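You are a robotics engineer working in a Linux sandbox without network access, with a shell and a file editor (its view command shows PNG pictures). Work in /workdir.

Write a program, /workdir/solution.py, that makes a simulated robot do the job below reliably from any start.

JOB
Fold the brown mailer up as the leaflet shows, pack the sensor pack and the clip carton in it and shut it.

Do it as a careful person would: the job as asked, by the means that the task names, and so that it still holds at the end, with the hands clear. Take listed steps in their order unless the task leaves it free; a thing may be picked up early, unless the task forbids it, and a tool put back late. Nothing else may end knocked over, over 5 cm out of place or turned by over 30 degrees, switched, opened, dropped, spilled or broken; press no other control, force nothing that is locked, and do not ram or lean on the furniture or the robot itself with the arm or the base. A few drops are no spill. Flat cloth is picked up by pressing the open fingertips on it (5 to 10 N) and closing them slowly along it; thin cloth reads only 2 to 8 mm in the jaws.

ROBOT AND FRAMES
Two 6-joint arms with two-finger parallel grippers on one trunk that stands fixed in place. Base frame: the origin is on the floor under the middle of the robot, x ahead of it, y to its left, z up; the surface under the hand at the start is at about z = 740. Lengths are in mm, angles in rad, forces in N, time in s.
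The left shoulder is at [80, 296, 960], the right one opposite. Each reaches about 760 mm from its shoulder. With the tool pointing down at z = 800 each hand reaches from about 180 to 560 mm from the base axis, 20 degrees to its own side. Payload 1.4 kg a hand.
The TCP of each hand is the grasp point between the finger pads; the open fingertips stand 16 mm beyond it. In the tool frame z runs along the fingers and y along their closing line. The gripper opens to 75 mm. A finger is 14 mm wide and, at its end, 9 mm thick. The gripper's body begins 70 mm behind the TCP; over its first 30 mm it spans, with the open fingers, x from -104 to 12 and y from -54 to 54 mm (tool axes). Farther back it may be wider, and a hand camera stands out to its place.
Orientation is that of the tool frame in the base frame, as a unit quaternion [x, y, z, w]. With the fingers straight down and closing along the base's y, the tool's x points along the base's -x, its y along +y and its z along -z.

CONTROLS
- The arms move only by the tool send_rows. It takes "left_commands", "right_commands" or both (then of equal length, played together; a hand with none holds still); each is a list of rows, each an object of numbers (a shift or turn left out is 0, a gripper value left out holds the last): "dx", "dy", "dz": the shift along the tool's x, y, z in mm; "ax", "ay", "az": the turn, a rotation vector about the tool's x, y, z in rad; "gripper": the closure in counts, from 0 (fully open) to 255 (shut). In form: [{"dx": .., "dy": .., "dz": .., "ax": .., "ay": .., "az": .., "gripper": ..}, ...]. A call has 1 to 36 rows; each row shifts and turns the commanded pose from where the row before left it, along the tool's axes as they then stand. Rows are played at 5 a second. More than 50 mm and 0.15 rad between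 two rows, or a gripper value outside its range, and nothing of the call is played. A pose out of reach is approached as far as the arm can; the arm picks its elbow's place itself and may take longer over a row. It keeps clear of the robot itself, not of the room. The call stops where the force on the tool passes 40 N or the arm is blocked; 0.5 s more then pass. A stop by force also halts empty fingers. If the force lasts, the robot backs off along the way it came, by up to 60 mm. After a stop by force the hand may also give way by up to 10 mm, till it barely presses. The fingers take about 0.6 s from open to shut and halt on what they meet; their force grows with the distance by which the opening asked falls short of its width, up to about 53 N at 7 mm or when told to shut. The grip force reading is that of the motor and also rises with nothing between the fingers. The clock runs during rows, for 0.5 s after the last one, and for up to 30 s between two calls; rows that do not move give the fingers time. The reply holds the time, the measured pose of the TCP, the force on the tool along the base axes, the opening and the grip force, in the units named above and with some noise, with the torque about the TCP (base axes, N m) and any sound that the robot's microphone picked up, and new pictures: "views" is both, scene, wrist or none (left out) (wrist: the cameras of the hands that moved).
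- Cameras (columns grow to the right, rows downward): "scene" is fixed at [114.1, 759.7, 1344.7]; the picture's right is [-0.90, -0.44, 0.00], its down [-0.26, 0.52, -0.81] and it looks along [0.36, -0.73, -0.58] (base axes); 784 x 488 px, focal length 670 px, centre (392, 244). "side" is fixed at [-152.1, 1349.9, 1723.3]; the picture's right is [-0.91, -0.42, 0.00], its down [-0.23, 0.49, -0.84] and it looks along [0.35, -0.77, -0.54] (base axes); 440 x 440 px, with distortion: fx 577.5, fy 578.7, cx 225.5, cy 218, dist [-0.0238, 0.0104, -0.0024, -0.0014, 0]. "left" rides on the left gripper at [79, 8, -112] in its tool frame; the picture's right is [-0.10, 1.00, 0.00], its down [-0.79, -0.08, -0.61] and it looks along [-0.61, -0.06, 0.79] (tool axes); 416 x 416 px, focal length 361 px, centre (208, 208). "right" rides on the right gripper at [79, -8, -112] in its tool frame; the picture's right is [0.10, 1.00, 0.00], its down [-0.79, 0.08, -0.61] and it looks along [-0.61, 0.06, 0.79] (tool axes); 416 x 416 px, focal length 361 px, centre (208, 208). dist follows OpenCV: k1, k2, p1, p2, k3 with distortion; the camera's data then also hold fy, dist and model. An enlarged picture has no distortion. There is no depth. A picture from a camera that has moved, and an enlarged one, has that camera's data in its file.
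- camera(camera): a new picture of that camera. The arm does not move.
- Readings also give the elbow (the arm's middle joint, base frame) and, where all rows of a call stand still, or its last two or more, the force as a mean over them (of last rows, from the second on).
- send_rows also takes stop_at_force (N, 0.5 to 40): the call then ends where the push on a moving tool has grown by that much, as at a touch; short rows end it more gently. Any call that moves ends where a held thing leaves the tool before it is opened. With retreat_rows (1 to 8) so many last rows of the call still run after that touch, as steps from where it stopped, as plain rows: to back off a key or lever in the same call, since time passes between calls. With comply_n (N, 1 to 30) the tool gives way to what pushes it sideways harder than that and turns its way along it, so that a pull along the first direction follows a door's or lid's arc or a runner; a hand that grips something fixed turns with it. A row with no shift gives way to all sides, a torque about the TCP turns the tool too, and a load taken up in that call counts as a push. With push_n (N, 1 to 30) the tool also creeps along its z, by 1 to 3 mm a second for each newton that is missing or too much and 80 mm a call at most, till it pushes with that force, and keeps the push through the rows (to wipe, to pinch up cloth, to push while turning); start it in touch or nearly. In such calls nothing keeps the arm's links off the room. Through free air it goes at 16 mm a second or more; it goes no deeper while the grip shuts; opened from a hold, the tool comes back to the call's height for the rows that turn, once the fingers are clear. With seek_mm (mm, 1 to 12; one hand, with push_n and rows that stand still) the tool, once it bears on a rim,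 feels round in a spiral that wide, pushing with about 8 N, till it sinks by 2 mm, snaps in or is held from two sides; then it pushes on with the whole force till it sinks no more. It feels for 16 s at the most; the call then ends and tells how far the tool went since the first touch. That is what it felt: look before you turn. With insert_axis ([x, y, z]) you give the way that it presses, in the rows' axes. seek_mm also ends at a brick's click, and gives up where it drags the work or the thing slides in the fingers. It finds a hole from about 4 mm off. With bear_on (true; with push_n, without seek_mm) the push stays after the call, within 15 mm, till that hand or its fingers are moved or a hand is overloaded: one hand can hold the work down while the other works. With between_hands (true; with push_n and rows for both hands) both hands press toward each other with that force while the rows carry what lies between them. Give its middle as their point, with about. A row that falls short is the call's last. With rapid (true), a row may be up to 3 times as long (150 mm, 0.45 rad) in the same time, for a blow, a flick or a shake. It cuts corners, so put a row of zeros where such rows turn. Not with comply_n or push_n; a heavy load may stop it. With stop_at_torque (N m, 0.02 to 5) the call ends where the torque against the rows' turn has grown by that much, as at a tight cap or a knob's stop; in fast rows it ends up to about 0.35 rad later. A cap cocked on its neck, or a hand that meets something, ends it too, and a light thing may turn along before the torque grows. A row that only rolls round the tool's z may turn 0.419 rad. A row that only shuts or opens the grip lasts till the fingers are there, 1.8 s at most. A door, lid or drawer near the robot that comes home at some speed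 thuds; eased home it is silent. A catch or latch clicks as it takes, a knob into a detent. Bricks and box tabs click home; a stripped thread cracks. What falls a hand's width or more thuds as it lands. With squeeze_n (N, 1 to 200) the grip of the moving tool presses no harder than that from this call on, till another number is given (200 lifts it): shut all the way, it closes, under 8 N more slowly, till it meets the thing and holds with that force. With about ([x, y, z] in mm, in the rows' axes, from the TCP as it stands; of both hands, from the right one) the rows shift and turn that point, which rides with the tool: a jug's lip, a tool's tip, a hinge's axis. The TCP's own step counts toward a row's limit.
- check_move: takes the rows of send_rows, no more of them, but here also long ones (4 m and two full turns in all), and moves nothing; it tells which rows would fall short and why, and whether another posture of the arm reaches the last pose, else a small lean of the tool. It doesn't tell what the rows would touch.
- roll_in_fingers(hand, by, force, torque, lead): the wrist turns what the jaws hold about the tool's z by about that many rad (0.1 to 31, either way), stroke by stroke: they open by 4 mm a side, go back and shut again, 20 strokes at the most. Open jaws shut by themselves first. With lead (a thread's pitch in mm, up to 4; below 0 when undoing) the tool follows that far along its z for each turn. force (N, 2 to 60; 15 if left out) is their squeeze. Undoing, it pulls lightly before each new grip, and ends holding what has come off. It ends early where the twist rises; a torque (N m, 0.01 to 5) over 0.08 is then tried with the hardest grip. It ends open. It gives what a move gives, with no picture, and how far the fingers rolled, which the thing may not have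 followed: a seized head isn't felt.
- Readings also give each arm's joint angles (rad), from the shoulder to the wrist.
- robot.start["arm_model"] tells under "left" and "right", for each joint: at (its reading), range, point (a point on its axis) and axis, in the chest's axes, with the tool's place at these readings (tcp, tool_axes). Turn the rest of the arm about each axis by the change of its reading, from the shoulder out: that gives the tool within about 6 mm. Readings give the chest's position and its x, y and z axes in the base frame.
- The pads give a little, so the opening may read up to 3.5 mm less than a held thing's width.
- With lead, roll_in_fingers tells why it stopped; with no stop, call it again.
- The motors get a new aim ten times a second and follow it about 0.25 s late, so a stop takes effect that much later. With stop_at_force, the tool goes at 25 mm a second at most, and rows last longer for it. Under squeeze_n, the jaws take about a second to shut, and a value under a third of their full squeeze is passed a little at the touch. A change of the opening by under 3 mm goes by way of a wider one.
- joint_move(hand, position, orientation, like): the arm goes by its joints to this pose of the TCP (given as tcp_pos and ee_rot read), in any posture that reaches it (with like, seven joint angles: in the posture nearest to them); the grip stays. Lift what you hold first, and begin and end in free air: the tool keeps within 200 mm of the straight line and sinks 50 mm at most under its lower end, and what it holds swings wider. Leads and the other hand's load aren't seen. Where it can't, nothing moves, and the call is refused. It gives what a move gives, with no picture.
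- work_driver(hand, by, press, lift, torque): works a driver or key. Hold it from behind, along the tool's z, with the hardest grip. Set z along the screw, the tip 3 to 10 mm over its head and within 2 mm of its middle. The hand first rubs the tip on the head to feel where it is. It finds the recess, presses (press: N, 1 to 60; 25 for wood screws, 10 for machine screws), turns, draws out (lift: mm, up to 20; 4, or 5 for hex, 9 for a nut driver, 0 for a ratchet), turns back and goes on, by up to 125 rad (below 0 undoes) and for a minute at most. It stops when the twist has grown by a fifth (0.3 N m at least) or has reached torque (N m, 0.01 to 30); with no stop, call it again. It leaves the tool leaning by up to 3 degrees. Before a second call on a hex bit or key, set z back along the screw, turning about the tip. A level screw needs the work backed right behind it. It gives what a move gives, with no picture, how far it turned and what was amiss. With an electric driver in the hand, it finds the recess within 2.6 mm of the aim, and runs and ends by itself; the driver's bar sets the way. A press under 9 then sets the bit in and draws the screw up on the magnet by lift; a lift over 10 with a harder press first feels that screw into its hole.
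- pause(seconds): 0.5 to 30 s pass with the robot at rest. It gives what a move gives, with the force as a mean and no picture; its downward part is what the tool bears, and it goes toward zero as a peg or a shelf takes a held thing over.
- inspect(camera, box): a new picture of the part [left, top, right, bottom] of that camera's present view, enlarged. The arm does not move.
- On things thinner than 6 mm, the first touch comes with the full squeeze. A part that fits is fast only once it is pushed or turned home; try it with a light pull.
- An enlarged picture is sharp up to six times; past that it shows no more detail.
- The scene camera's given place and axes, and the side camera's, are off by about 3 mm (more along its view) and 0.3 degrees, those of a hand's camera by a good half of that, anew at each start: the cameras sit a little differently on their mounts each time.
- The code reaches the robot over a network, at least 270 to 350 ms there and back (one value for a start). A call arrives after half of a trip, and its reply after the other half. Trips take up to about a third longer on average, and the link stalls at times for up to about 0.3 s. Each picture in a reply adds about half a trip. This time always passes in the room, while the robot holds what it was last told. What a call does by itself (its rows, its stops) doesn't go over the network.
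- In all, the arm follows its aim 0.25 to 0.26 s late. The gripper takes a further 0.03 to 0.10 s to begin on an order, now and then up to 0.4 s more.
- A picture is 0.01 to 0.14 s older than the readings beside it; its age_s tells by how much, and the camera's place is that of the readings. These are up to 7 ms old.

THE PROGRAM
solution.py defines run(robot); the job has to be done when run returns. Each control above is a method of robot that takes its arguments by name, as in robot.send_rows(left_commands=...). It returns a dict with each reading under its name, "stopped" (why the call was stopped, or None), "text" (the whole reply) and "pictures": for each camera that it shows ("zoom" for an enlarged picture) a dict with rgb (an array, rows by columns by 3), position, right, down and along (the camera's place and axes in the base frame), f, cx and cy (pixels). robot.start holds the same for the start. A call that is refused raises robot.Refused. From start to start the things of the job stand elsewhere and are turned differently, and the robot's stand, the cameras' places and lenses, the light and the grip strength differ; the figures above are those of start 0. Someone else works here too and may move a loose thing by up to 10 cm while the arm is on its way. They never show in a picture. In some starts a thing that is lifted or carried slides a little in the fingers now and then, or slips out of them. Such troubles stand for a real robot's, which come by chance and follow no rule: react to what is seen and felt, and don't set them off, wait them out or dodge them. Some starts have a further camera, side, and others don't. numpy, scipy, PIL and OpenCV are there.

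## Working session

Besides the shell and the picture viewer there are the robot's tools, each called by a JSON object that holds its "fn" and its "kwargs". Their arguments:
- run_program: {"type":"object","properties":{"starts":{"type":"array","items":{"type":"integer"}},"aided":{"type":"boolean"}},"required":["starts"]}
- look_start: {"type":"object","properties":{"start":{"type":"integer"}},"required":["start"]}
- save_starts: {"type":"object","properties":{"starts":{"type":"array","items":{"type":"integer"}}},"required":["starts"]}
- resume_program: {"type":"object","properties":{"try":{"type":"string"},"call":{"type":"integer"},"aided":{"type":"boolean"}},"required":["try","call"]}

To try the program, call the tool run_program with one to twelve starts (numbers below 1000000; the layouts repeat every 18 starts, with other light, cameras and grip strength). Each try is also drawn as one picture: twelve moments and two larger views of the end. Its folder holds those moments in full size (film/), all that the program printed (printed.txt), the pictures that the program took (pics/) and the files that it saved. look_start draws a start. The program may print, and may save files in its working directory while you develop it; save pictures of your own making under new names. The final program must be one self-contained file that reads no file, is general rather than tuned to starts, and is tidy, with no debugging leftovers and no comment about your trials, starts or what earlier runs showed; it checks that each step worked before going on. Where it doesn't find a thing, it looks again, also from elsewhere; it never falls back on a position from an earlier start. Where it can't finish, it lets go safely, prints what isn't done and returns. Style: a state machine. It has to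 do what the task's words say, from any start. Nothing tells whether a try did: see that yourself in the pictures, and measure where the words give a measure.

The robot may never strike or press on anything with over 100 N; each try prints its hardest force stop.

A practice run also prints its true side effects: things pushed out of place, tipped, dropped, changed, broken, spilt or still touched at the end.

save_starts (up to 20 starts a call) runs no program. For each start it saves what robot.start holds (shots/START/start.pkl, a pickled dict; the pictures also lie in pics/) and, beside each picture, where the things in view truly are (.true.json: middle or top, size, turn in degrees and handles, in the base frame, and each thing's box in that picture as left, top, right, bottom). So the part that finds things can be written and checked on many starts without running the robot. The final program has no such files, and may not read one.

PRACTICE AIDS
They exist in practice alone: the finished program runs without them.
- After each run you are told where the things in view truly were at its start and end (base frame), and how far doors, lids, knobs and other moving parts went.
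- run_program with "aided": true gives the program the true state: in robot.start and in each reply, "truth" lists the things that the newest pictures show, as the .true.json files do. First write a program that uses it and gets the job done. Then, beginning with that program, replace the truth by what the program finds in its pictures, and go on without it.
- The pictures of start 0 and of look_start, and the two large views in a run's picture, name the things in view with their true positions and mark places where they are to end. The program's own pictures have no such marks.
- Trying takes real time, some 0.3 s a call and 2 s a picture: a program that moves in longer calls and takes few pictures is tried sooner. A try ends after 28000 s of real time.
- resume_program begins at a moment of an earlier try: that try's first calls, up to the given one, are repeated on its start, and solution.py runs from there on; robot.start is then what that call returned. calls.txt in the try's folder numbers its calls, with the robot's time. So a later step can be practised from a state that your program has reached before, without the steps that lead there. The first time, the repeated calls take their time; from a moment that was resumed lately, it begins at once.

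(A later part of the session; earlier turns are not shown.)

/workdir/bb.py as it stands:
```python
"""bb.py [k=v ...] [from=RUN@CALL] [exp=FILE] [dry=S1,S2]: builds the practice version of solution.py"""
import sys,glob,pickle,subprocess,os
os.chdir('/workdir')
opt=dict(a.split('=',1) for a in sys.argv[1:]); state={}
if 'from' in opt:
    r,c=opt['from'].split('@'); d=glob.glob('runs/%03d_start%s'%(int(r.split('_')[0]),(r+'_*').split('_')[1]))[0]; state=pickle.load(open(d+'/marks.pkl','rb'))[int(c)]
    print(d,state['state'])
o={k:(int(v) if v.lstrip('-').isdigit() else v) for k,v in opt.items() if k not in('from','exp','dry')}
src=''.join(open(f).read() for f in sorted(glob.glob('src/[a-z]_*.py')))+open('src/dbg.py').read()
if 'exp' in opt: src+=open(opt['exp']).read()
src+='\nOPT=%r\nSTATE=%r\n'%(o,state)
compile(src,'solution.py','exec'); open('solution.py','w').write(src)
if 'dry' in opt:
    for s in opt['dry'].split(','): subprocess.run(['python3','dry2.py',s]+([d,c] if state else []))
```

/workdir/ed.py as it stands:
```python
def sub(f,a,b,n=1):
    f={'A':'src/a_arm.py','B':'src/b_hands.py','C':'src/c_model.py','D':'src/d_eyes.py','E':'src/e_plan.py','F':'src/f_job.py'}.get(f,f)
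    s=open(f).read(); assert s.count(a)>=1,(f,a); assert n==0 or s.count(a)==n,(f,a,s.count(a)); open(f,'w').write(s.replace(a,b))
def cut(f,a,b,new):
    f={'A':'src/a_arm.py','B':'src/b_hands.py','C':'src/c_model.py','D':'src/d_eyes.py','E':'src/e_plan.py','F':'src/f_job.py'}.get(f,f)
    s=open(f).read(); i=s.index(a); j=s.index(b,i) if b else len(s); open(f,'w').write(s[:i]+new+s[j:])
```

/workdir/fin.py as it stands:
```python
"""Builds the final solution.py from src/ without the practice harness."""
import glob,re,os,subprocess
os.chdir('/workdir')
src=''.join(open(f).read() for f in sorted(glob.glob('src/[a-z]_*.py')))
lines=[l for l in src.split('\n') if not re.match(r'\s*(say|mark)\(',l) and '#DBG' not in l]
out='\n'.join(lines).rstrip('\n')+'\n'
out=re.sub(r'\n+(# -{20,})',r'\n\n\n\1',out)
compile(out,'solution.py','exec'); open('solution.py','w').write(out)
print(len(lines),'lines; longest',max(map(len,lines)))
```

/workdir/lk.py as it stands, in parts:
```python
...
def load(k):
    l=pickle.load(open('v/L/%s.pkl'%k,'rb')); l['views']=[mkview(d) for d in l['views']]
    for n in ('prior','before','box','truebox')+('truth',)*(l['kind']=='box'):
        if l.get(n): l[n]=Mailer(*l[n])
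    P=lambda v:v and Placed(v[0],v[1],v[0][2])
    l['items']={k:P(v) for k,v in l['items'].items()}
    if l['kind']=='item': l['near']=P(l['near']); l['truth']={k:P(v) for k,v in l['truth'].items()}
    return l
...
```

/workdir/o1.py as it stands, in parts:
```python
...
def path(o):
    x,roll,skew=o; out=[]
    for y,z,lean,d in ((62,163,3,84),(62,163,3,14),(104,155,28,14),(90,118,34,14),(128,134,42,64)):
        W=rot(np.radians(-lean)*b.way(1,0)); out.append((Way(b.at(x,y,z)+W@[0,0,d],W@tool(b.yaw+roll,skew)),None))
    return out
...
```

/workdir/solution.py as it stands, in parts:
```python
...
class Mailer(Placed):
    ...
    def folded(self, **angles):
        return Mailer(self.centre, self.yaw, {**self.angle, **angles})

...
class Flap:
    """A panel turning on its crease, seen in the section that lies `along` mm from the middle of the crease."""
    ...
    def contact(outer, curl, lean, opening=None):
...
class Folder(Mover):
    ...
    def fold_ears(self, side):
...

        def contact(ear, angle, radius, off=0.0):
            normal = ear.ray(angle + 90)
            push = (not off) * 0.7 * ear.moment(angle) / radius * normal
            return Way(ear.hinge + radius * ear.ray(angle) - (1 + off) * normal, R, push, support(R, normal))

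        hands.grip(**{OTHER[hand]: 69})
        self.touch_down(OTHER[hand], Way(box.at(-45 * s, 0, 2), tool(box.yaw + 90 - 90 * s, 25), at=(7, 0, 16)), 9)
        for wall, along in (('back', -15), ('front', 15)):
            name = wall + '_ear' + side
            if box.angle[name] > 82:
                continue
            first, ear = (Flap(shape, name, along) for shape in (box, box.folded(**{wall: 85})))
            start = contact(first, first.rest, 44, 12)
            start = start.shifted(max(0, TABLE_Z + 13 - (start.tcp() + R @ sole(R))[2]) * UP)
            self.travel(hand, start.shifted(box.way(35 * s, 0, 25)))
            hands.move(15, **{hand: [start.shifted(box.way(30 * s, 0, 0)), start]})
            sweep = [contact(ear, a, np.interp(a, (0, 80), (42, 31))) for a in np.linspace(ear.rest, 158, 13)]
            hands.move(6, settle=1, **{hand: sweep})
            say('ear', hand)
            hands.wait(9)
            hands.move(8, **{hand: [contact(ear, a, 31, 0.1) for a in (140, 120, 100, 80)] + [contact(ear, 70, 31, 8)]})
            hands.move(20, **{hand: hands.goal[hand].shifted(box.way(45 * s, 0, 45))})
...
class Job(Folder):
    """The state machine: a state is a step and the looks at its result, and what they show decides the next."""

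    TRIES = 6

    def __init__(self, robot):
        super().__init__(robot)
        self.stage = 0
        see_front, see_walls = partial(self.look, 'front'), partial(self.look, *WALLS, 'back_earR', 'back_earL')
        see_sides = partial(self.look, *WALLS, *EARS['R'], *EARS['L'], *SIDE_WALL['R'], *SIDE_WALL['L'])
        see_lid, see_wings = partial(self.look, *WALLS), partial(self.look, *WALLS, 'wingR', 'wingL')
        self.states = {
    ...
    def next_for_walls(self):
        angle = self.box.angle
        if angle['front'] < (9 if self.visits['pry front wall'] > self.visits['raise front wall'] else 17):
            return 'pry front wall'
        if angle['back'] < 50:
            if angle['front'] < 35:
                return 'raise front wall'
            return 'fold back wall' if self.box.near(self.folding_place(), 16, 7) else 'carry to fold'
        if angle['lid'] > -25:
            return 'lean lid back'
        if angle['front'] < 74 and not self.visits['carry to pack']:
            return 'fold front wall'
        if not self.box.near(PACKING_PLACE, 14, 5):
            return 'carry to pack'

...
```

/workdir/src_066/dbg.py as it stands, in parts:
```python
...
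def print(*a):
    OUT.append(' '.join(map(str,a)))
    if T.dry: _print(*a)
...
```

```bash
cd /workdir; cat tr.py | head -30; python3 tr.py 67_71 316 362 left,right "front wall" "right front ear" | cut -c1-260; sed -n '325,334p' runs/067_start71/calls.txt | cut -c1-250
```

```text
"""tr.py RUN_START A B [hand] [thing]: per-call trace"""
import pickle,sys,numpy as np
r,s=sys.argv[1].split('_'); a,b=map(int,sys.argv[2:4]); hs=sys.argv[4].split(',') if len(sys.argv)>4 else ['left','right']; th=sys.argv[5:] 
for e in pickle.load(open('runs/%03d_start%s/log.pkl'%(int(r),s),'rb')):
    e=pickle.loads(e)
    if a<=e['n']<=b and 'left_tcp_pos' in e:
        f=lambda v:','.join('%.0f'%x for x in v); T=e['things']; m=T.get('brown mailer')
        print(e['n'],' '.join('%s %s g%.0f F%s'%(h[0],f(e[h+'_tcp_pos']),e[h+'_finger_gap'],f(e[h+'_ft_force'])) for h in hs),'| box %s y%.0f t%s'%(f(m[1]),m[2],m[3]) if m else '',*['| %s'%(T[t][0] if T[t][0] is not None else '%s y%.0f t%s'%(f(T[t][1]),T[t][2],T[t][3])) for t in th])
317 l 300,343,947 g69 F0,0,0 r 302,-343,947 g0 F0,0,1 | box 419,0,741 y-90 t0 | 86.1 | -0.9
318 l 415,36,841 g69 F-1,0,0 r 302,-343,947 g0 F1,0,0 | box 419,0,741 y-90 t0 | 86.1 | -0.9
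319 l 417,32,791 g69 F1,-1,-0 r 302,-343,947 g0 F0,0,-0 | box 419,0,741 y-90 t0 | 86.1 | -0.9
320 l 406,36,765 g69 F-0,-0,12 r 301,-343,947 g0 F0,-0,0 | box 420,0,741 y-90 t0 | 64.3 | -0.9
321 l 406,36,765 g69 F-0,0,11 r 510,-164,800 g0 F-1,0,-0 | box 420,0,741 y-90 t0 | 64.4 | -0.9
322 l 406,36,765 g69 F-1,-1,11 r 510,-136,770 g0 F0,-3,-0 | box 420,0,741 y-90 t0 | 64.4 | -0.9
323 l 406,36,765 g69 F-0,-0,11 r 458,-64,770 g0 F-2,-0,-1 | box 420,0,741 y-90 t0 | 64.4 | -0.9
324 l 406,36,765 g69 F1,1,11 r 458,-63,770 g0 F-1,-1,0 | box 420,0,741 y-90 t0 | 64.4 | -0.9
325 l 406,36,764 g69 F1,1,11 r 457,-114,767 g0 F0,-0,1 | box 420,0,741 y-90 t0 | 64.4 | -0.9
326 l 406,36,764 g69 F0,0,12 r 452,-158,807 g0 F3,0,-2 | box 420,0,741 y-90 t0 | 64.4 | -0.9
327 l 406,36,764 g69 F-1,0,12 r 342,-171,796 g0 F1,0,-1 | box 420,0,741 y-90 t0 | 64.4 | -0.9
328 l 406,36,764 g69 F-1,-1,12 r 337,-141,769 g0 F0,-5,2 | box 420,0,741 y-90 t0 | 63.6 | -3.4
329 l 412,39,768 g69 F-0,-0,0 r 326,-137,759 g0 F0,-0,0 | box 424,8,741 y-92 t0 | 43.0 | -3.4
330 l 410,38,764 g69 F-1,1,12 r 333,-134,759 g0 F1,-0,-0 | box 425,9,741 y-92 t0 | 45.8 | -3.3
331 l 410,40,764 g69 F-2,1,12 r 347,-120,759 g0 F-6,-22,22 | box 425,10,741 y-92 t0 | 32.1 | 2.1
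332 l 410,40,764 g69 F-1,1,13 r 347,-120,759 g0 F-7,-21,21 | box 425,11,741 y-92 t0 | 31.1 | 2.6
333 l 410,40,764 g69 F-2,2,13 r 354,-124,759 g0 F-5,-3,4 | box 425,11,741 y-92 t0 | 26.9 | 10.3
334 l 411,40,764 g69 F-2,2,14 r 386,-157,810 g0 F1,-0,-1 | box 425,11,741 y-92 t0 | 39.7 | 8.1
335 l 413,37,771 g69 F0,1,-0 r 386,-156,810 g0 F0,0,-1 | box 425,10,741 y-92 t0 | 49.8 | 8.1
336 l 415,37,850 g69 F0,0,-2 r 386,-157,810 g0 F0,1,0 | box 425,10,741 y-92 t0 | 49.8 | 8.1
337 l 301,343,946 g69 F1,0,1 r 386,-157,810 g0 F1,0,0 | box 425,10,741 y-92 t0 | 49.8 | 8.1
338 l 301,343,946 g69 F0,0,0 r 300,-341,937 g0 F0,1,1 | box 425,10,741 y-92 t0 | 49.8 | 8.1
339 l 300,343,946 g0 F0,-1,-1 r 300,-341,937 g0 F0,-0,-0 | box 425,10,741 y-92 t0 | 49.8 | 8.1
340 l 419,198,991 g0 F-1,-0,-0 r 300,-341,937 g0 F1,0,-0 | box 425,10,741 y-92 t0 | 49.8 | 8.1
341 l 419,198,991 g0 F-2,-0,-0 r 300,-341,937 g0 F0,1,-1 | box 425,10,741 y-92 t0 | 49.8 | 8.1
342 l 275,34,976 g0 F1,-1,-0 r 300,-342,937 g0 F-0,0,-1 | box 425,10,741 y-92 t0 | 49.8 | 8.1
343 l 275,34,976 g0 F2,-0,0 r 300,-342,938 g0 F0,0,0 | box 425,10,741 y-92 t0 | 49.8 | 8.1
344 l 301,344,947 g0 F1,0,-0 r 300,-342,938 g0 F0,-2,-0 | box 425,10,741 y-92 t0 | 49.8 | 8.1
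345 l 301,344,947 g0 F2,0,1 r 419,-198,989 g0 F-2,-0,-0 | box 425,10,741 y-92 t0 | 49.8 | 8.1
346 l 301,344,947 g0 F1,0,1 r 419,-198,989 g0 F1,0,1 | box 425,10,741 y-92 t0 | 49.8 | 8.1
347 l 301,344,947 g0 F1,-0,-0 r 276,-40,966 g0 F0,1,0 | box 425,10,741 y-92 t0 | 49.8 | 8.1
348 l 301,344,947 g0 F1,-0,-1 r 276,-40,966 g0 F2,1,1 | box 425,10,741 y-92 t0 | 49.8 | 8.1
349 l 301,344,947 g0 F1,1,1 r 299,-345,941 g0 F0,-0,-0 | box 425,10,741 y-92 t0 | 49.8 | 8.1
352 l 299,343,947 g70 F1,-1,1 r 299,-345,941 g0 F0,0,1 | box 425,10,741 y-92 t0 | 49.8 | 8.1
353 l 425,46,840 g70 F-1,1,-0 r 299,-345,941 g0 F1,0,-0 | box 425,10,741 y-92 t0 | 49.8 | 8.1
354 l 426,44,790 g70 F0,0,1 r 299,-345,941 g0 F1,1,1 | box 425,10,741 y-92 t0 | 49.8 | 8.1
355 l 420,45,764 g69 F0,-1,9 r 299,-345,941 g0 F0,0,0 | box 425,10,741 y-92 t0 | 49.9 | 8.1
356 l 420,45,764 g69 F0,0,11 r 343,-163,794 g0 F-0,1,1 | box 425,10,741 y-92 t0 | 49.9 | 8.1
357 l 421,45,764 g69 F-0,-0,9 r 339,-130,768 g0 F0,-3,2 | box 425,10,741 y-92 t0 | 50.2 | 7.1
358 l 421,45,763 g69 F-0,-0,9 r 339,-120,758 g0 F-5,-22,27 | box 425,11,741 y-92 t0 | 31.7 | -2.2
359 l 421,45,763 g69 F-0,1,10 r 339,-120,758 g0 F-6,-22,28 | box 425,11,741 y-92 t0 | 31.7 | -2.2
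360 l 421,46,764 g70 F1,0,9 r 341,-124,759 g0 F-4,-7,11 | box 425,11,741 y-93 t0 | 35.2 | -2.1
361 l 421,45,764 g70 F-1,1,11 r 378,-148,806 g0 F1,1,-1 | box 425,11,741 y-93 t0 | 49.9 | 4.1
362 l 424,44,776 g70 F1,0,-1 r 379,-148,805 g0 F-1,-0,-0 | box 425,11,741 y-93 t0 | 49.9 | 4.1
325 896.6 s send_rows
326 898.4 s send_rows
327 901.2 s send_rows
328 902.9 s send_rows
329 907.1 s send_rows
330 908.9 s send_rows
331 912.6 s send_rows
332 922.4 s pause
333 925.4 s send_rows
334 927.0 s send_rows
```

```bash
cd /workdir; grep -h ">>#" runs/067_start68/dbg.txt | grep -v click| head; grep -n -B3 -A4 "FORCE" runs/067_start68/dbg.txt | cut -c1-200; for s in 61 67 68; do grep -E "pried|  #[0-9]+ 118|RAISE|PRY FRONT|CARRY TO FOLD" runs/067_start$s/dbg.txt | head -12 | cut -c1-170; done
```

```text
  >>#373 stopped in row 4 (left hand): the force on the tool passed its limit at 40 N (the readings are from after the stop); the commanded pose is now the measured one
@130 PRY FRONT WALL t=334 | 342,149,-169 
  #139 pried [-39.9 -75.   43.1] err[-5.1 13.8 -2.1] F[ 0.4 -0.2 -0.8] g0 | 342,149,-169 f=10
@157 RAISE FRONT WALL t=403 | 342,149,-169 f=10
  #163 118 [-30.9 -29.6  39.9] err[4.  4.9 1.4] F[ 0.6 -0.1 -0.1] g0 | 342,149,-169 f=9
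@181 PRY FRONT WALL t=472 | 342,149,-169 f=9
  #190 pried [-33.8 -83.2  40.6] err[ 1.4  5.7 -4.4] F[-0.2 -0.8 -0.8] g0 | 342,149,-169 f=58
@208 RAISE FRONT WALL t=539 | 342,149,-169 f=26
  #214 118 [-33.5 -32.3  39.6] err[1.6 2.  1. ] F[-0.9 -1.9  2.1] g0 | 342,149,-169 f=118
@232 CARRY TO FOLD t=607 | 342,149,-169 f=61
  #463 pried [177.9  -4.1  47.4] err[ 1.6 -1.8 -1.1] F[ 2.4 -1.8 -0.3] g0 | 420,2,-90 f=87 b=83 lid=-46 feR=99 beR=90 tR=27 iR=29 feL=98 beL=94
  #572 pried [-175.6   -0.6   48.5] err[-2.2 -1.5 -0.5] F[-2.3 -0.3  1.2] g0 | 419,2,-90 f=87 b=91 lid=-47 feL=98 beL=92 tL=40 iL=17
@130 PRY FRONT WALL t=328 | 481,-57,11 
  #139 pried [-33.1 -74.   44.2] err[ 2.1 15.1 -2. ] F[-1.9 -0.4 -0.4] g0 | 481,-57,11 f=9
@157 RAISE FRONT WALL t=399 | 481,-57,11 f=9
  #163 118 [-38.  -22.2  42.8] err[-2.4 12.7  4.3] F[-0.3  0.1  0.2] g0 | 481,-57,11 f=7
@181 PRY FRONT WALL t=467 | 481,-57,11 f=7
  #190 pried [-38.4 -87.4  39.7] err[-2.1  1.7 -6.2] F[ 0.  -2.  -1.7] g0 | 482,-57,11 f=54
@208 RAISE FRONT WALL t=538 | 482,-57,11 f=24
  #214 118 [-38.2 -31.9  37.4] err[-1.6  3.  -1.1] F[ 1.4 -2.2  0.6] g0 | 482,-57,11 f=121
@232 CARRY TO FOLD t=606 | 482,-57,11 f=62
  #463 pried [176.4  -3.7  51.2] err[ 0.9 -1.9  1.1] F[ 2.2 -2.2  1.5] g0 | 418,-2,-90 f=88 b=82 lid=-46 feR=99 beR=91 tR=41 iR=17 feL=100 beL=94
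  #531 pried [-175.3   -1.5   48.3] err[-0.8 -1.4 -0.8] F[-2.6 -0.8  0.8] g0 | 419,-2,-90 f=87 b=91 lid=-46 feL=100 beL=93 tL=40 iL=17
@130 PRY FRONT WALL t=324 | 503,77,-158 
  #139 pried [ 29.7 -71.8  42. ] err[-5.3 18.5 -3.3] F[ 2.7 -3.6 -0.1] g0 | 503,76,-158 f=10
@157 RAISE FRONT WALL t=390 | 503,76,-158 f=10
  #163 118 [-33.1 -23.9  40.5] err[ 1.8 11.6  1.9] F[ 2.7 -1.8  1. ] g0 | 503,76,-158 f=8
@181 PRY FRONT WALL t=454 | 503,76,-158 f=8
  #190 pried [ 37.3 -86.5  38.6] err[ 2.4  3.5 -6.7] F[ 1.1 -3.7  0.1] g0 | 503,76,-158 f=55
@208 RAISE FRONT WALL t=521 | 503,76,-158 f=25
  #214 118 [-34.3 -32.1  38.2] err[ 0.8  2.7 -0.4] F[ 2.5 -3.3  0.7] g0 | 503,76,-158 f=119
@232 CARRY TO FOLD t=584 | 503,76,-158 f=62
  #465 pried [177.2  -3.1  49. ] err[ 3.1 -1.5 -1.2] F[3.  0.6 2.3] g0 | 420,2,-88 f=88 b=83 lid=-46 feR=103 beR=88 tR=24 iR=32 feL=99 beL=94
  #533 pried [-176.8   -2.7   48.2] err[-1.1 -2.3 -0.8] F[-2.7 -0.5  1.5] g0 | 422,4,-88 f=88 b=91 lid=-46 feL=98 beL=94 tL=40 iL=17
```

```bash
cd /workdir; cat > /tmp/s1.py <<'EOF'
import pickle,glob,numpy as np,re
for d in sorted(glob.glob('runs/06[5-7]_start*')):
    try: L={e['n']:e for e in map(pickle.loads,pickle.load(open(d+'/log.pkl','rb')))}; M=pickle.load(open(d+'/marks.pkl','rb'))
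    except Exception as e: continue
    out=[]
    for n,m in M.items():
        if m['state'].startswith('fold ears'):
            h='left' if m['state'][-1]=='R' else 'right'
            ks=[k for k in range(n+1,n+8) if k in L and h+'_tcp_pos' in L[k]]
            k=next((k for k in ks if L[k][h+'_ft_force'][2]>6),None)
            if k is None: continue
            a,b=np.array(L[k-1][h+'_tcp_pos']),np.array(L[k][h+'_tcp_pos']); T=L[k]['things']; T0=L[k-1]['things']
            out.append('%s d%s f%.0f>%.0f b%.0f>%.0f'%(h[0],np.round(b-a).astype(int),T0['front wall'][0],T['front wall'][0],T0['back wall'][0],T['back wall'][0]))
    print(d[5:8],d.split('start')[1],' | '.join(out[:3]))
EOF
python3 /tmp/s1.py
cat > /tmp/s2.py <<'EOF'
import glob,re
for d in sorted(glob.glob('runs/06[3-7]_start*')):
    try: t=open(d+'/dbg.txt').read()
    except: continue
    o=[]
    for k,blk in enumerate(re.findall(r'PRY FRONT WALL.*?\n(.*?)\n@',t,re.S)):
        p=re.search(r'pried .*?err\[(.*?)\].*?(f=\d+)?\n',blk+'\n'); e=re.search(r'edge (\S+) \[(.*?)\] err\[(.*?)\] F\[(.*?)\]',blk)
        pl=re.findall(r'plan (\w+) (\S+) \[(-\d+), (\S+), (\S+)\] (\S+) (\S+)',blk)
        if p and e:
            b=max(pl,key=lambda x:min(float(x[5]),float(x[6])))
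            o.append('%d:%s %s,%s lev%s e[%s] F[%s] %s'%(k+1,b[0][0],b[2],b[4],e[1],' '.join(e[3].split()),' '.join(e[4].split()),p[2]))
    print(d[6:8],d.split('start')[1],' | '.join(o))
EOF
python3 /tmp/s2.py
```

```text
065 43 l d[-12   4 -24] f87>72 b81>80 | r d[ -5  -3 -25] f70>70 b80>80
065 45 l d[ -7   3 -16] f87>82 b80>80 | r d[ -4  -1 -23] f72>72 b79>79
065 48 l d[ -6   2 -15] f87>82 b78>78 | l d[ -2   1 -24] f72>72 b80>80 | r d[ -4  -1 -22] f76>76 b80>80
065 49 l d[-12   4 -24] f88>72 b76>76 | r d[ -4  -2 -26] f70>71 b73>73
065 50 l d[-10   3 -22] f88>72 b78>77 | r d[ -3  -2 -25] f70>70 b76>76
065 51 l d[-10   3 -24] f86>69 b78>77 | r d[ -3  -1 -23] f69>69 b77>77
065 52 l d[ -7   4 -19] f87>83 b77>77 | r d[ -2  -2 -24] f71>71 b77>77
065 53 l d[-12   4 -26] f86>66 b77>77 | r d[ -4  -2 -24] f70>70 b77>77
065 54 l d[-14   3 -25] f87>73 b77>77 | r d[ -3  -1 -24] f71>71 b77>77
065 55 l d[-12   4 -25] f86>68 b80>79 | r d[ -3   0 -23] f69>69 b79>79
066 56 
066 57 l d[ -7   1 -14] f87>84 b77>77 | r d[ -4  -2 -23] f74>74 b74>74
066 58 l d[-12   3 -24] f87>72 b80>79 | r d[ -6  -2 -24] f71>71 b78>78
066 59 l d[-12   3 -24] f87>68 b79>79 | r d[ -5   0 -25] f70>70 b76>75
066 60 l d[-11   2 -23] f86>72 b79>79 | r d[ -5  -1 -23] f70>70 b77>77
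066 62 l d[ 0  1 -2] f72>72 b78>78 | r d[ -4  -2 -24] f71>71 b74>74
066 64 l d[ -8   4 -23] f88>70 b78>77 | r d[ -4  -1 -27] f70>71 b77>77
066 65 l d[-13   4 -25] f87>71 b78>79 | r d[ -4   1 -23] f70>70 b78>78 | l d[ 0  3 -3] f72>72 b77>77
066 69 l d[-12   3 -25] f86>66 b78>77 | r d[ -6   0 -24] f69>69 b77>77 | r d[-12  -3 -23] f87>68 b83>82
067 56 l d[-12   4 -26] f87>67 b79>78 | r d[ -4   0 -23] f70>70 b78>78
067 60 l d[ -8   3 -17] f87>82 b79>79 | r d[ -5  -1 -24] f73>73 b78>78
067 61 l d[-10   4 -24] f86>67 b79>78 | r d[ -4  -3 -24] f70>70 b78>78
067 63 l d[ -9   3 -17] f87>83 b80>80 | r d[ -2  -1 -25] f72>72 b79>79
067 66 l d[ -7   3 -16] f87>84 b79>79 | r d[ -3   0 -23] f80>80 b75>76
067 67 l d[-10   5 -24] f87>69 b78>77 | r d[ -3  -2 -23] f70>70 b74>74
067 68 l d[ -9   2 -17] f88>82 b77>77 | r d[ -5  -2 -24] f73>73 b76>76
067 69 l d[-12   3 -25] f87>69 b77>77 | r d[ -7  -1 -25] f70>70 b77>77
067 70 l d[ -8   3 -17] f88>80 b77>77 | r d[ -3  -2 -25] f73>73 b74>74
067 71 l d[-12   4 -27] f86>64 b78>77 | l d[ -6   0 -26] f50>50 b76>76 | l d[ -5   0 -25] f50>50 b76>76
63 36 1:l -8,0 lev-0.0 e[0. 1.4 -0.1] F[1.8 -6.4 3.] f=16
63 37 2:l -8,-20 lev1.6 e[-1.6 1.5 0.8] F[-2.7 -7.6 2.4] None | 3:l -8,-20 lev1.2 e[-0.3 2. 0.3] F[5.5 -1.6 3.6] f=45
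63 38 1:l -18,0 lev-0.6 e[-0.1 1. 0.2] F[0.2 -6.1 3.1] f=17
63 39 1:r -18,0 lev0.7 e[-2.4 -0.4 -0.3] F[-1.4 -6.8 3.5] f=51
63 40 1:r -18,0 lev0.3 e[-0.9 0.6 -0.3] F[1.1 -8.6 3.6] f=48
63 41 1:r -18,0 lev0.3 e[1.4 0.6 0.4] F[0.9 -6.3 2.8] f=49
63 42 1:l -18,0 lev-0.3 e[2.8 0. -0.1] F[-0.5 -5.8 3.7] f=49
63 44 2:r -18,0 lev-0.2 e[0.7 1.8 0.4] F[-1.9 -5.4 2.6] f=47
63 46 1:l -18,0 lev-0.4 e[1. -1.3 -0.6] F[0.3 -8.9 2.1] f=49
63 47 1:l -8,0 lev-1.1 e[1.9 -0.2 0.5] F[0.6 -6.8 4.] f=45
64 39 
65 43 1:l -8,0 lev-0.8 e[2.5 1.8 0.4] F[1.2 -6.6 2.4] f=14
65 45 1:l -18,-20 lev2.0 e[4.1 -0.8 -1.2] F[1.2 -5.2 3.] f=48
65 48 1:l -18,0 lev-0.5 e[1.5 2.2 -0.8] F[0.6 -6.5 2.3] f=10
65 49 1:r -8,0 lev0.4 e[-0.4 1.7 0.2] F[-2.2 -6. 3.4] f=6 | 2:r -8,0 lev0.7 e[-0.1 1.1 -0.] F[0.9 -5.9 2.9] f=54
65 50 1:l -8,0 lev0.3 e[1.8 0.7 -0.7] F[0.7 -6.9 3.3] f=10
65 51 2:l -18,0 lev-0.8 e[1.7 1.3 0.2] F[-0.9 -4.7 3.8] f=2 | 3:l -18,0 lev-0.6 e[0.8 2.2 0.1] F[-0.6 -3.9 1.4] f=2 | 4:l -18,0 lev-0.8 e[0.6 0.7 0.5] F[-0.1 -5.9 1.9] f=53
65 52 1:r -18,0 lev-0.1 e[1.3 2.1 -0.6] F[0.1 -6.9 2.3] f=16
65 53 1:l -18,0 lev-1.1 e[1.1 1.3 0.7] F[-1.7 -2.5 3.3] f=11
65 54 1:l -8,0 lev-0.4 e[1.6 2.4 -0.] F[1.6 -5.8 3.4] f=16
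65 55 2:l -8,-20 lev0.8 e[-1.9 2.2 1.3] F[-0.7 -6.2 4.2] None | 3:l -8,-20 lev1.1 e[-0.5 3. 0.5] F[0.2 -5.5 2.3] f=42
66 56 1:l -18,0 lev-1.6 e[-0.1 3.3 0.3] F[-1.7 -5.3 2.6] f=14
66 57 1:r -18,0 lev0.5 e[-0.7 -0.2 0.2] F[-0.4 -7.3 2.] f=49
66 58 1:r -18,0 lev-0.2 e[-1.2 0.5 -0.5] F[-0.8 -5.8 3.] f=50
66 59 1:r -18,0 lev0.7 e[1.1 -0.5 0.3] F[1.7 -8.9 2.9] f=51
66 60 1:l -18,0 lev-0.0 e[2.9 3. -0.1] F[1.7 -6.1 2.7] f=9 | 2:l -18,0 lev-0.3 e[3.1 0.9 0.2] F[2.7 -6.5 3.6] f=59
66 62 2:r -18,0 lev-0.6 e[0.9 1.7 0.6] F[-0.7 -5.2 1.5] f=45
66 64 1:l -18,0 lev0.9 e[0.7 0.5 -0.5] F[0.6 -1.9 3.7] f=48
66 65 1:l -8,0 lev-1.2 e[1.3 -0.2 0.2] F[2. -4. 4.3] f=45
66 69 2:l -18,0 lev-1.0 e[2.3 -1.3 0.2] F[-0. -5. 3.3] f=5 | 3:l -18,0 lev-1.1 e[2.2 -3.7 0.3] F[0.9 -3.7 4.7] f=57
67 56 1:l -18,0 lev-1.3 e[-0.8 2.5 0.2] F[-0. -6.8 2.1] f=46
67 60 1:l -18,0 lev0.2 e[1.8 2.6 -0.3] F[0.9 -6.6 3.1] f=45
67 61 1:l -8,0 lev-0.3 e[3.4 2.1 0.] F[0.9 -5.3 4.6] f=10 | 2:l -8,0 lev-0.5 e[1.9 -3. 0.1] F[1.4 -4.7 5.5] f=58
67 63 1:l -18,-20 lev1.3 e[3.4 -0.3 -1.] F[1. -7.1 2.1] f=48
67 66 1:l -18,0 lev-0.8 e[3.3 0.1 -0.3] F[1.1 -6.3 2.5] f=14
67 67 1:r -8,0 lev0.6 e[-0.1 1.6 -0.2] F[-2.7 -5.1 2.5] f=9 | 2:r -8,0 lev0.3 e[-1.2 1. 0.2] F[-1.5 -6.5 3.9] f=54
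67 68 1:l -8,0 lev-0.2 e[0.6 2.1 -0.5] F[1.3 -7.5 2.1] f=10 | 2:l -8,0 lev-0.2 e[2.8 1.1 -0.7] F[2.7 -8.1 3.] f=55
67 69 2:l -18,0 lev-1.1 e[1.9 -0.3 0.4] F[0.9 -6.7 2.5] f=7 | 3:l -18,0 lev-0.8 e[1.9 -2.8 -0.3] F[0.1 -6.7 5.6] f=60
67 70 1:r -18,0 lev0.6 e[2.6 1.2 -0.5] F[0.7 -6.7 3.6] f=46
67 71 1:l -18,0 lev-1.1 e[1.2 2.4 0.2] F[0.9 -5.8 2.9] f=14
```

```bash
cd /workdir; grep -l -E "slipped|left the tool" runs/06[3-7]_start*/dbg.txt; grep -h -E "^(park|pack|survey|pry|raise|carry|fold|lean|square|roll|lower|tuck|press|backing|pushing)[^@]*:" runs/06[3-7]_start*/dbg.txt | cut -c1-110 | sed -E 's/row [0-9]+/row N/' | sort | uniq -c | sort -rn | head -40
```

```text
runs/065_start49/dbg.txt
runs/066_start58/dbg.txt
runs/066_start69/dbg.txt
      9 roll side R: injected
      9 fold wings: the mailer is not seen clearly
      8 roll side L: injected
      6 fold wings: the right hand cannot reach there
      4 raise front wall: the arm was stopped: stopped in row N (left hand): the force on the tool passed its limit at
      2 roll side R: the arm was stopped: stopped in row N (right hand): the held thing left the tool; the commanded p
      2 park clip carton: the fingers missed the clip carton
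      1 roll side R: the arm was stopped: stopped in row N (left hand): the force on the tool passed its limit at 40 N
      1 pushing the tabs home: the arm was stopped: stopped in row N (right hand): the held thing left the tool; the c
      1 park clip carton: the arm was stopped: stopped in row N (right hand): the held thing left the tool; the comman
      1 pack sensor pack: the arm was stopped: stopped in row N (left hand): the held thing left the tool; the command
      1 fold ears R: the arm was stopped: stopped in row N (left hand): the force on the tool passed its limit at 40 N
```

```bash
cd /workdir; for r in 065_start49 066_start58 066_start69; do echo == $r; grep -n -B3 -A7 -E "^(park|pack).*left the tool" runs/$r/dbg.txt | cut -c1-170; done; grep -l "fold wings: " runs/06[3-7]_start*/dbg.txt
```

```text
== 065_start49
80-  #590 held [-422.7  -26.6    3.5] err[ 1.5 -3.5 -3.5] F[-0.7  0.7  0.3] g49 | 418,-14,-92 f=88 b=91 lid=-40
81-  >>#592 heard: thud
82-  >>#592 stopped in row 9 (left hand): the held thing left the tool; the commanded pose is now the measured one
83:pack sensor pack: the arm was stopped: stopped in row 9 (left hand): the held thing left the tool; the commanded pose is now the measured one
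84-@612 PACK SENSOR PACK t=1709 | 418,-14,-92 f=88 b=91 lid=-40
85-  #617 pick left 0 10  
86-  #622 held [-424.3  -18.9    1.7] err[ 1.  -2.8 -5.3] F[-0.1  0.3  0.3] g49 | 418,-14,-92 f=88 b=91 lid=-40
87-  #627 laid [ 0.8 -1.9  5.6] err[ 0.3 -1.5 -5.4] F[ 0.6  2.  -0.5] g57 | 418,-14,-92 f=88 b=91 lid=-40
88-@646 PACK CLIP CARTON t=1800 | 418,-15,-91 f=88 b=91 lid=-40
89-  #651 pick right 0 25  
90-  #656 held [394.6  -4.5   2.7] err[ 0.6 -3.7 -4.3] F[ 0.3 -0.7  0.4] g45 | 418,-15,-91 f=88 b=91 lid=-40
== 066_start58
10-  #101 pick right 0 25  
11-  #106 held [ 123.6 -177.7    4.2] err[-2.5 -3.4 -2.8] F[-0.7  0.  -0.8] g45 | 411,9,-53 
12-  >>#107 stopped in row 4 (right hand): the held thing left the tool; the commanded pose is now the measured one
13:park clip carton: the arm was stopped: stopped in row 4 (right hand): the held thing left the tool; the commanded pose is now the measured one
14-@124 PARK CLIP CARTON t=320 | 411,9,-53 
15-  #127 pick right 0 25  
16-  #132 held [ 126.7 -177.2    3.5] err[-1.8 -4.9 -3.5] F[0.6 0.2 0.8] g45 | 411,9,-53 
17-  #137 laid [ 331.4 -256.     7.4] err[-2.8 -3.6 -1.6] F[-2.6 -2.4  0.8] g53 | 411,9,-53 
18-@156 PRY FRONT WALL t=394 | 411,9,-53 
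19-  #156 holder -10  
20-  #156 plan left -35 [-8, -90, 0] 33 -10  
== 066_start69
runs/063_start38/dbg.txt
runs/063_start42/dbg.txt
runs/064_start39/dbg.txt
```

```bash
cd /workdir; export OMP_NUM_THREADS=1 OPENBLAS_NUM_THREADS=1; cat > /tmp/p2.py <<'EOF'
import sys; sys.path.insert(0,'/workdir')
from ed import *
sub('F', """        for wall, along in (('back', -15), ('front', 15)):
""", """        for wall, along, spread, clear in (('back', -15, 90, 12), ('front', 15, 66, 24)):
""")
sub('F', """            first, ear = (Flap(shape, name, along) for shape in (box, box.folded(**{wall: 85})))
            start = contact(first, first.rest, 44, 12)
""", """            first, ear = (Flap(box.folded(**{wall: angle}), name, along) for angle in (min(box.angle[wall], spread), 85))
            start = contact(first, first.rest, 44, clear)
""")
sub('F', "(9 if self.visits['pry front wall'] > self.visits['raise front wall'] else 17)", "(13 if self.visits['pry front wall'] > self.visits['raise front wall'] else 17)")
sub('F', "TRIES = 6", "TRIES = 8")
EOF
python3 /tmp/p2.py
python3 bb.py tmax=3600 tries=5 dry=17 alloff=1 2>&1 | tail -4 | cut -c1-250;  python3 bb.py tmax=3600 tries=5
```

```text
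  #636 holder 11  
@736 SQUARE BOX
END #761 t=0 cpu=21 real=9661..9682 | 387,68,-149 
margins 
```

{"fn": "run_program", "kwargs": {"starts": [71,72,73,75,76,77,78,80,82,83,85,87], "aided": true}}

```text
start 71: the program ran to its end; ended at 2106 s after 760 calls; force stops 0; side effects: none; picture: runs/068_start71/film.png
truly, at the start (base frame, mm): brown mailer middle [387.0, 68.0, 741.0], turned -149.0 degrees; sensor pack middle [382.0, 270.0, 748.0], turned -12.0 degrees; brown mailer inside top [389.0, 65.0, 742.0], turned -149.0 degrees; clip carton middle [284.0, -146.0, 748.0], turned -23.0 degrees; brown mailer right back ear middle [338.0, -56.0, 741.0], turned to 0.0 degrees (shut 90.0, open 0.0); brown mailer right lid wing middle [389.0, -124.0, 741.0], turned to 0.0 degrees (shut 90.0, open 0.0); brown mailer left front ear middle [436.0, 193.0, 741.0], turned to -0.0 degrees (shut 90.0, open 0.0); brown mailer right wall top middle [262.0, -8.0, 741.0], turned to 0.0 degrees (shut 90.0, open 0.0); brown mailer right outer wall middle [289.0, 8.0, 741.0], turned to -0.0 degrees (shut 90.0, open 0.0); brown mailer right inner wall middle [236.0, -24.0, 741.0], turned to 0.0 degrees (shut 90.0, open 0.0); brown mailer front wall middle [344.0, 138.0, 741.0], turned to 0.0 degrees (shut 90.0, open 0.0); brown mailer back wall middle [430.0, -2.0, 741.0], turned to -0.0 degrees (shut 90.0, open 0.0); brown mailer lid middle [472.0, -72.0, 741.0], turned to -0.0 degrees (shut 90.0, open 0.0); brown mailer left outer wall middle [485.0, 128.0, 741.0], turned to -0.0 degrees (shut 90.0, open 0.0); brown mailer left wall top middle [512.0, 145.0, 741.0], turned to 0.0 degrees (shut 90.0, open 0.0); brown mailer right front ear middle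 [254.0, 82.0, 741.0], turned to -0.0 degrees (shut 90.0, open 0.0)
truly, at the end (base frame, mm): brown mailer right wall top middle [386.0, -95.0, 799.0], turned to 87.9 degrees (shut 90.0, open 0.0); brown mailer right outer wall middle [386.0, -97.0, 770.0], turned to 89.5 degrees (shut 90.0, open 0.0); brown mailer left wall top middle [387.0, 73.0, 799.0], turned to 88.0 degrees (shut 90.0, open 0.0); brown mailer right inner wall middle [386.0, -92.0, 771.0], turned to 91.3 degrees (shut 90.0, open 0.0); brown mailer left outer wall middle [387.0, 75.0, 770.0], turned to 89.5 degrees (shut 90.0, open 0.0); brown mailer left inner wall middle [387.0, 70.0, 771.0], turned to 91.3 degrees (shut 90.0, open 0.0); brown mailer left lid wing middle [387.0, 67.0, 775.0], turned to 89.0 degrees (shut 90.0, open 0.0); brown mailer lid middle [387.0, -11.0, 797.0], turned to 92.3 degrees (shut 90.0, open 0.0); brown mailer front wall middle [333.0, -11.0, 770.0], turned to 90.7 degrees (shut 90.0, open 0.0); brown mailer tuck flap middle [335.0, -11.0, 769.0], turned to 87.2 degrees (shut 90.0, open 0.0); brown mailer back wall middle [440.0, -11.0, 770.0], turned to 89.9 degrees (shut 90.0, open 0.0)
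truly, parts that move: brown mailer right back ear turns from 90 (shut) to 0 (open) degrees: 0 at the start, -38.3 to 157.2 on the way, 89.4 at the end; brown mailer right lid wing turns from 90 (shut) to 0 (open) degrees: 0 at the start, -1.4 to 123.2 on the way, 89 at the end; brown mailer left front ear turns from 90 (shut) to 0 (open) degrees: -0 at the start, -6.8 to 163.2 on the way, 89.4 at the end; brown mailer right wall top turns from 90 (shut) to 0 (open) degrees: 0 at the start, -0.1 to 102.6 on the way, 87.9 at the end; brown mailer right outer wall turns from 90 (shut) to 0 (open) degrees: -0 at the start, -2.5 to 90.9 on the way, 89.5 at the end; brown mailer right inner wall turns from 90 (shut) to 0 (open) degrees: 0 at the start, -0.1 to 108.4 on the way, 91.3 at the end; brown mailer front wall turns from 90 (shut) to 0 (open) degrees: 0 at the start, -34.8 to 144.3 on the way, 90.7 at the end; brown mailer back wall turns from 90 (shut) to 0 (open) degrees: -0 at the start, -0.1 to 152.5 on the way, 89.9 at the end
END #760 t=2105 cpu=59 real=9741..1418 | 387,-9,-90 f=91 b=90 lid=92 tuck=87 wR=89 wL=89

start 72: the program ran to its end; ended at 2160 s after 785 calls; force stops 0; side effects: none; picture: runs/068_start72/film.png
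truly, at the start (base frame, mm): brown mailer middle [487.0, 204.0, 741.0], turned -165.0 degrees; sensor pack middle [367.0, 329.0, 748.0], turned 179.0 degrees; brown mailer inside top [489.0, 200.0, 742.0], turned -165.0 degrees; clip carton middle [418.0, -138.0, 748.0], turned -17.0 degrees; brown mailer right front ear middle [363.0, 253.0, 741.0], turned to -0.0 degrees (shut 90.0, open 0.0); brown mailer front wall middle [466.0, 283.0, 741.0], turned to 0.0 degrees (shut 90.0, open 0.0); brown mailer right inner wall middle [317.0, 156.0, 741.0], turned to 0.0 degrees (shut 90.0, open 0.0); brown mailer right back ear middle [406.0, 97.0, 741.0], turned to 0.0 degrees (shut 90.0, open 0.0); brown mailer right lid wing middle [436.0, 18.0, 741.0], turned to 0.0 degrees (shut 90.0, open 0.0); brown mailer right outer wall middle [377.0, 173.0, 741.0], turned to -0.0 degrees (shut 90.0, open 0.0); brown mailer right wall top middle [346.0, 165.0, 741.0], turned to 0.0 degrees (shut 90.0, open 0.0); brown mailer left front ear middle [569.0, 310.0, 741.0], turned to -0.0 degrees (shut 90.0, open 0.0); brown mailer lid middle [531.0, 46.0, 741.0], turned to -0.0 degrees (shut 90.0, open 0.0); brown mailer back wall middle [509.0, 124.0, 741.0], turned to -0.0 degrees (shut 90.0, open 0.0); brown mailer left outer wall middle [598.0, 234.0, 741.0], turned to -0.0 degrees (shut 90.0, open 0.0); brown mailer tuck flap middle [552.0, -30.0, 741.0], turned to -0.0 degrees (shut 90.0, open 0.0)
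truly, at the end (base frame, mm): brown mailer middle [388.0, -4.0, 741.0], turned -91.0 degrees; brown mailer right wall top middle [386.0, -87.0, 799.0], turned to 88.7 degrees (shut 90.0, open 0.0); brown mailer left wall top middle [390.0, 80.0, 799.0], turned to 89.8 degrees (shut 90.0, open 0.0); brown mailer right outer wall middle [385.0, -90.0, 770.0], turned to 89.5 degrees (shut 90.0, open 0.0); brown mailer right inner wall middle [386.0, -85.0, 771.0], turned to 90.6 degrees (shut 90.0, open 0.0); brown mailer left outer wall middle [390.0, 82.0, 770.0], turned to 89.5 degrees (shut 90.0, open 0.0); brown mailer left lid wing middle [389.0, 74.0, 776.0], turned to 89.0 degrees (shut 90.0, open 0.0); brown mailer left inner wall middle [390.0, 77.0, 771.0], turned to 89.4 degrees (shut 90.0, open 0.0); brown mailer lid middle [387.0, -4.0, 797.0], turned to 90.7 degrees (shut 90.0, open 0.0); brown mailer front wall middle [334.0, -2.0, 770.0], turned to 89.1 degrees (shut 90.0, open 0.0); brown mailer tuck flap middle [336.0, -2.0, 769.0], turned to 88.9 degrees (shut 90.0, open 0.0); brown mailer back wall middle [440.0, -5.0, 770.0], turned to 91.3 degrees (shut 90.0, open 0.0)
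truly, parts that move: brown mailer right front ear turns from 90 (shut) to 0 (open) degrees: -0 at the start, -9.1 to 164.8 on the way, 89.5 at the end; brown mailer front wall turns from 90 (shut) to 0 (open) degrees: 0 at the start, -36.7 to 145.4 on the way, 89.1 at the end; brown mailer right inner wall turns from 90 (shut) to 0 (open) degrees: 0 at the start, 0 to 108.2 on the way, 90.6 at the end; brown mailer right back ear turns from 90 (shut) to 0 (open) degrees: 0 at the start, -39.5 to 158.6 on the way, 89.4 at the end; brown mailer right lid wing turns from 90 (shut) to 0 (open) degrees: 0 at the start, -1.5 to 122.1 on the way, 89 at the end; brown mailer right outer wall turns from 90 (shut) to 0 (open) degrees: -0 at the start, -2.7 to 90.7 on the way, 89.5 at the end; brown mailer right wall top turns from 90 (shut) to 0 (open) degrees: 0 at the start, 0 to 102.8 on the way, 88.7 at the end; brown mailer left front ear turns from 90 (shut) to 0 (open) degrees: -0 at the start, -9.1 to 166.6 on the way, 89.5 at the end
END #785 t=2159 cpu=60 real=9762..1415 | 390,-3,-91 f=89 b=91 lid=91 tuck=89 wR=89 wL=89

start 73: the program ran to its end; ended at 2172 s after 780 calls; force stops 0; side effects: none; picture: runs/068_start73/film.png
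truly, at the start (base frame, mm): brown mailer middle [537.0, -11.0, 741.0], turned 106.0 degrees; sensor pack middle [510.0, 335.0, 748.0], turned 54.0 degrees; brown mailer inside top [533.0, -12.0, 742.0], turned 106.0 degrees; clip carton middle [343.0, -330.0, 748.0], turned 5.0 degrees; brown mailer tuck flap middle [304.0, -78.0, 741.0], turned to -0.0 degrees (shut 90.0, open 0.0); brown mailer left lid wing middle [406.0, -152.0, 741.0], turned to 0.0 degrees (shut 90.0, open 0.0); brown mailer lid middle [380.0, -56.0, 741.0], turned to -0.0 degrees (shut 90.0, open 0.0); brown mailer right lid wing middle [351.0, 39.0, 741.0], turned to 0.0 degrees (shut 90.0, open 0.0); brown mailer left back ear middle [489.0, -136.0, 741.0], turned to 0.0 degrees (shut 90.0, open 0.0); brown mailer back wall middle [458.0, -34.0, 741.0], turned to -0.0 degrees (shut 90.0, open 0.0); brown mailer right back ear middle [430.0, 69.0, 741.0], turned to 0.0 degrees (shut 90.0, open 0.0); brown mailer left outer wall middle [569.0, -121.0, 741.0], turned to -0.0 degrees (shut 90.0, open 0.0); brown mailer left wall top middle [578.0, -151.0, 741.0], turned to 0.0 degrees (shut 90.0, open 0.0); brown mailer left inner wall middle [586.0, -181.0, 741.0], turned to 0.0 degrees (shut 90.0, open 0.0); brown mailer right outer wall middle [505.0, 100.0, 741.0], turned to -0.0 degrees (shut 90.0, open 0.0); brown mailer right wall top middle [496.0, 130.0, 741.0], turned to 0.0 degrees (shut 90.0, open 0.0)
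truly, at the end (base frame, mm): brown mailer right wall top middle [386.0, -93.0, 799.0], turned to 88.3 degrees (shut 90.0, open 0.0); brown mailer left wall top middle [387.0, 75.0, 799.0], turned to 90.0 degrees (shut 90.0, open 0.0); brown mailer right outer wall middle [386.0, -95.0, 770.0], turned to 89.5 degrees (shut 90.0, open 0.0); brown mailer right inner wall middle [386.0, -90.0, 771.0], turned to 91.0 degrees (shut 90.0, open 0.0); brown mailer left outer wall middle [387.0, 77.0, 770.0], turned to 89.5 degrees (shut 90.0, open 0.0); brown mailer left inner wall middle [387.0, 72.0, 771.0], turned to 89.3 degrees (shut 90.0, open 0.0); brown mailer left lid wing middle [388.0, 69.0, 775.0], turned to 89.0 degrees (shut 90.0, open 0.0); brown mailer lid middle [389.0, -9.0, 797.0], turned to 92.9 degrees (shut 90.0, open 0.0); brown mailer front wall middle [334.0, -9.0, 770.0], turned to 91.3 degrees (shut 90.0, open 0.0); brown mailer tuck flap middle [336.0, -9.0, 769.0], turned to 86.5 degrees (shut 90.0, open 0.0); brown mailer back wall middle [441.0, -9.0, 770.0], turned to 89.2 degrees (shut 90.0, open 0.0)
truly, parts that move: brown mailer tuck flap turns from 90 (shut) to 0 (open) degrees: -0 at the start, -6 to 114.2 on the way, 86.5 at the end; brown mailer left lid wing turns from 90 (shut) to 0 (open) degrees: 0 at the start, -1.9 to 120.2 on the way, 89 at the end; brown mailer lid turns from 90 (shut) to 0 (open) degrees: -0 at the start, -80.8 to 98 on the way, 92.9 at the end; brown mailer right lid wing turns from 90 (shut) to 0 (open) degrees: 0 at the start, -4.3 to 122.2 on the way, 89 at the end; brown mailer left back ear turns from 90 (shut) to 0 (open) degrees: 0 at the start, -48.6 to 156.8 on the way, 89.5 at the end; brown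 mailer back wall turns from 90 (shut) to 0 (open) degrees: -0 at the start, -0 to 154.9 on the way, 89.2 at the end; brown mailer right back ear turns from 90 (shut) to 0 (open) degrees: 0 at the start, -48.6 to 161.1 on the way, 89.4 at the end; brown mailer left outer wall turns from 90 (shut) to 0 (open) degrees: -0 at the start, -2.5 to 90.4 on the way, 89.5 at the end
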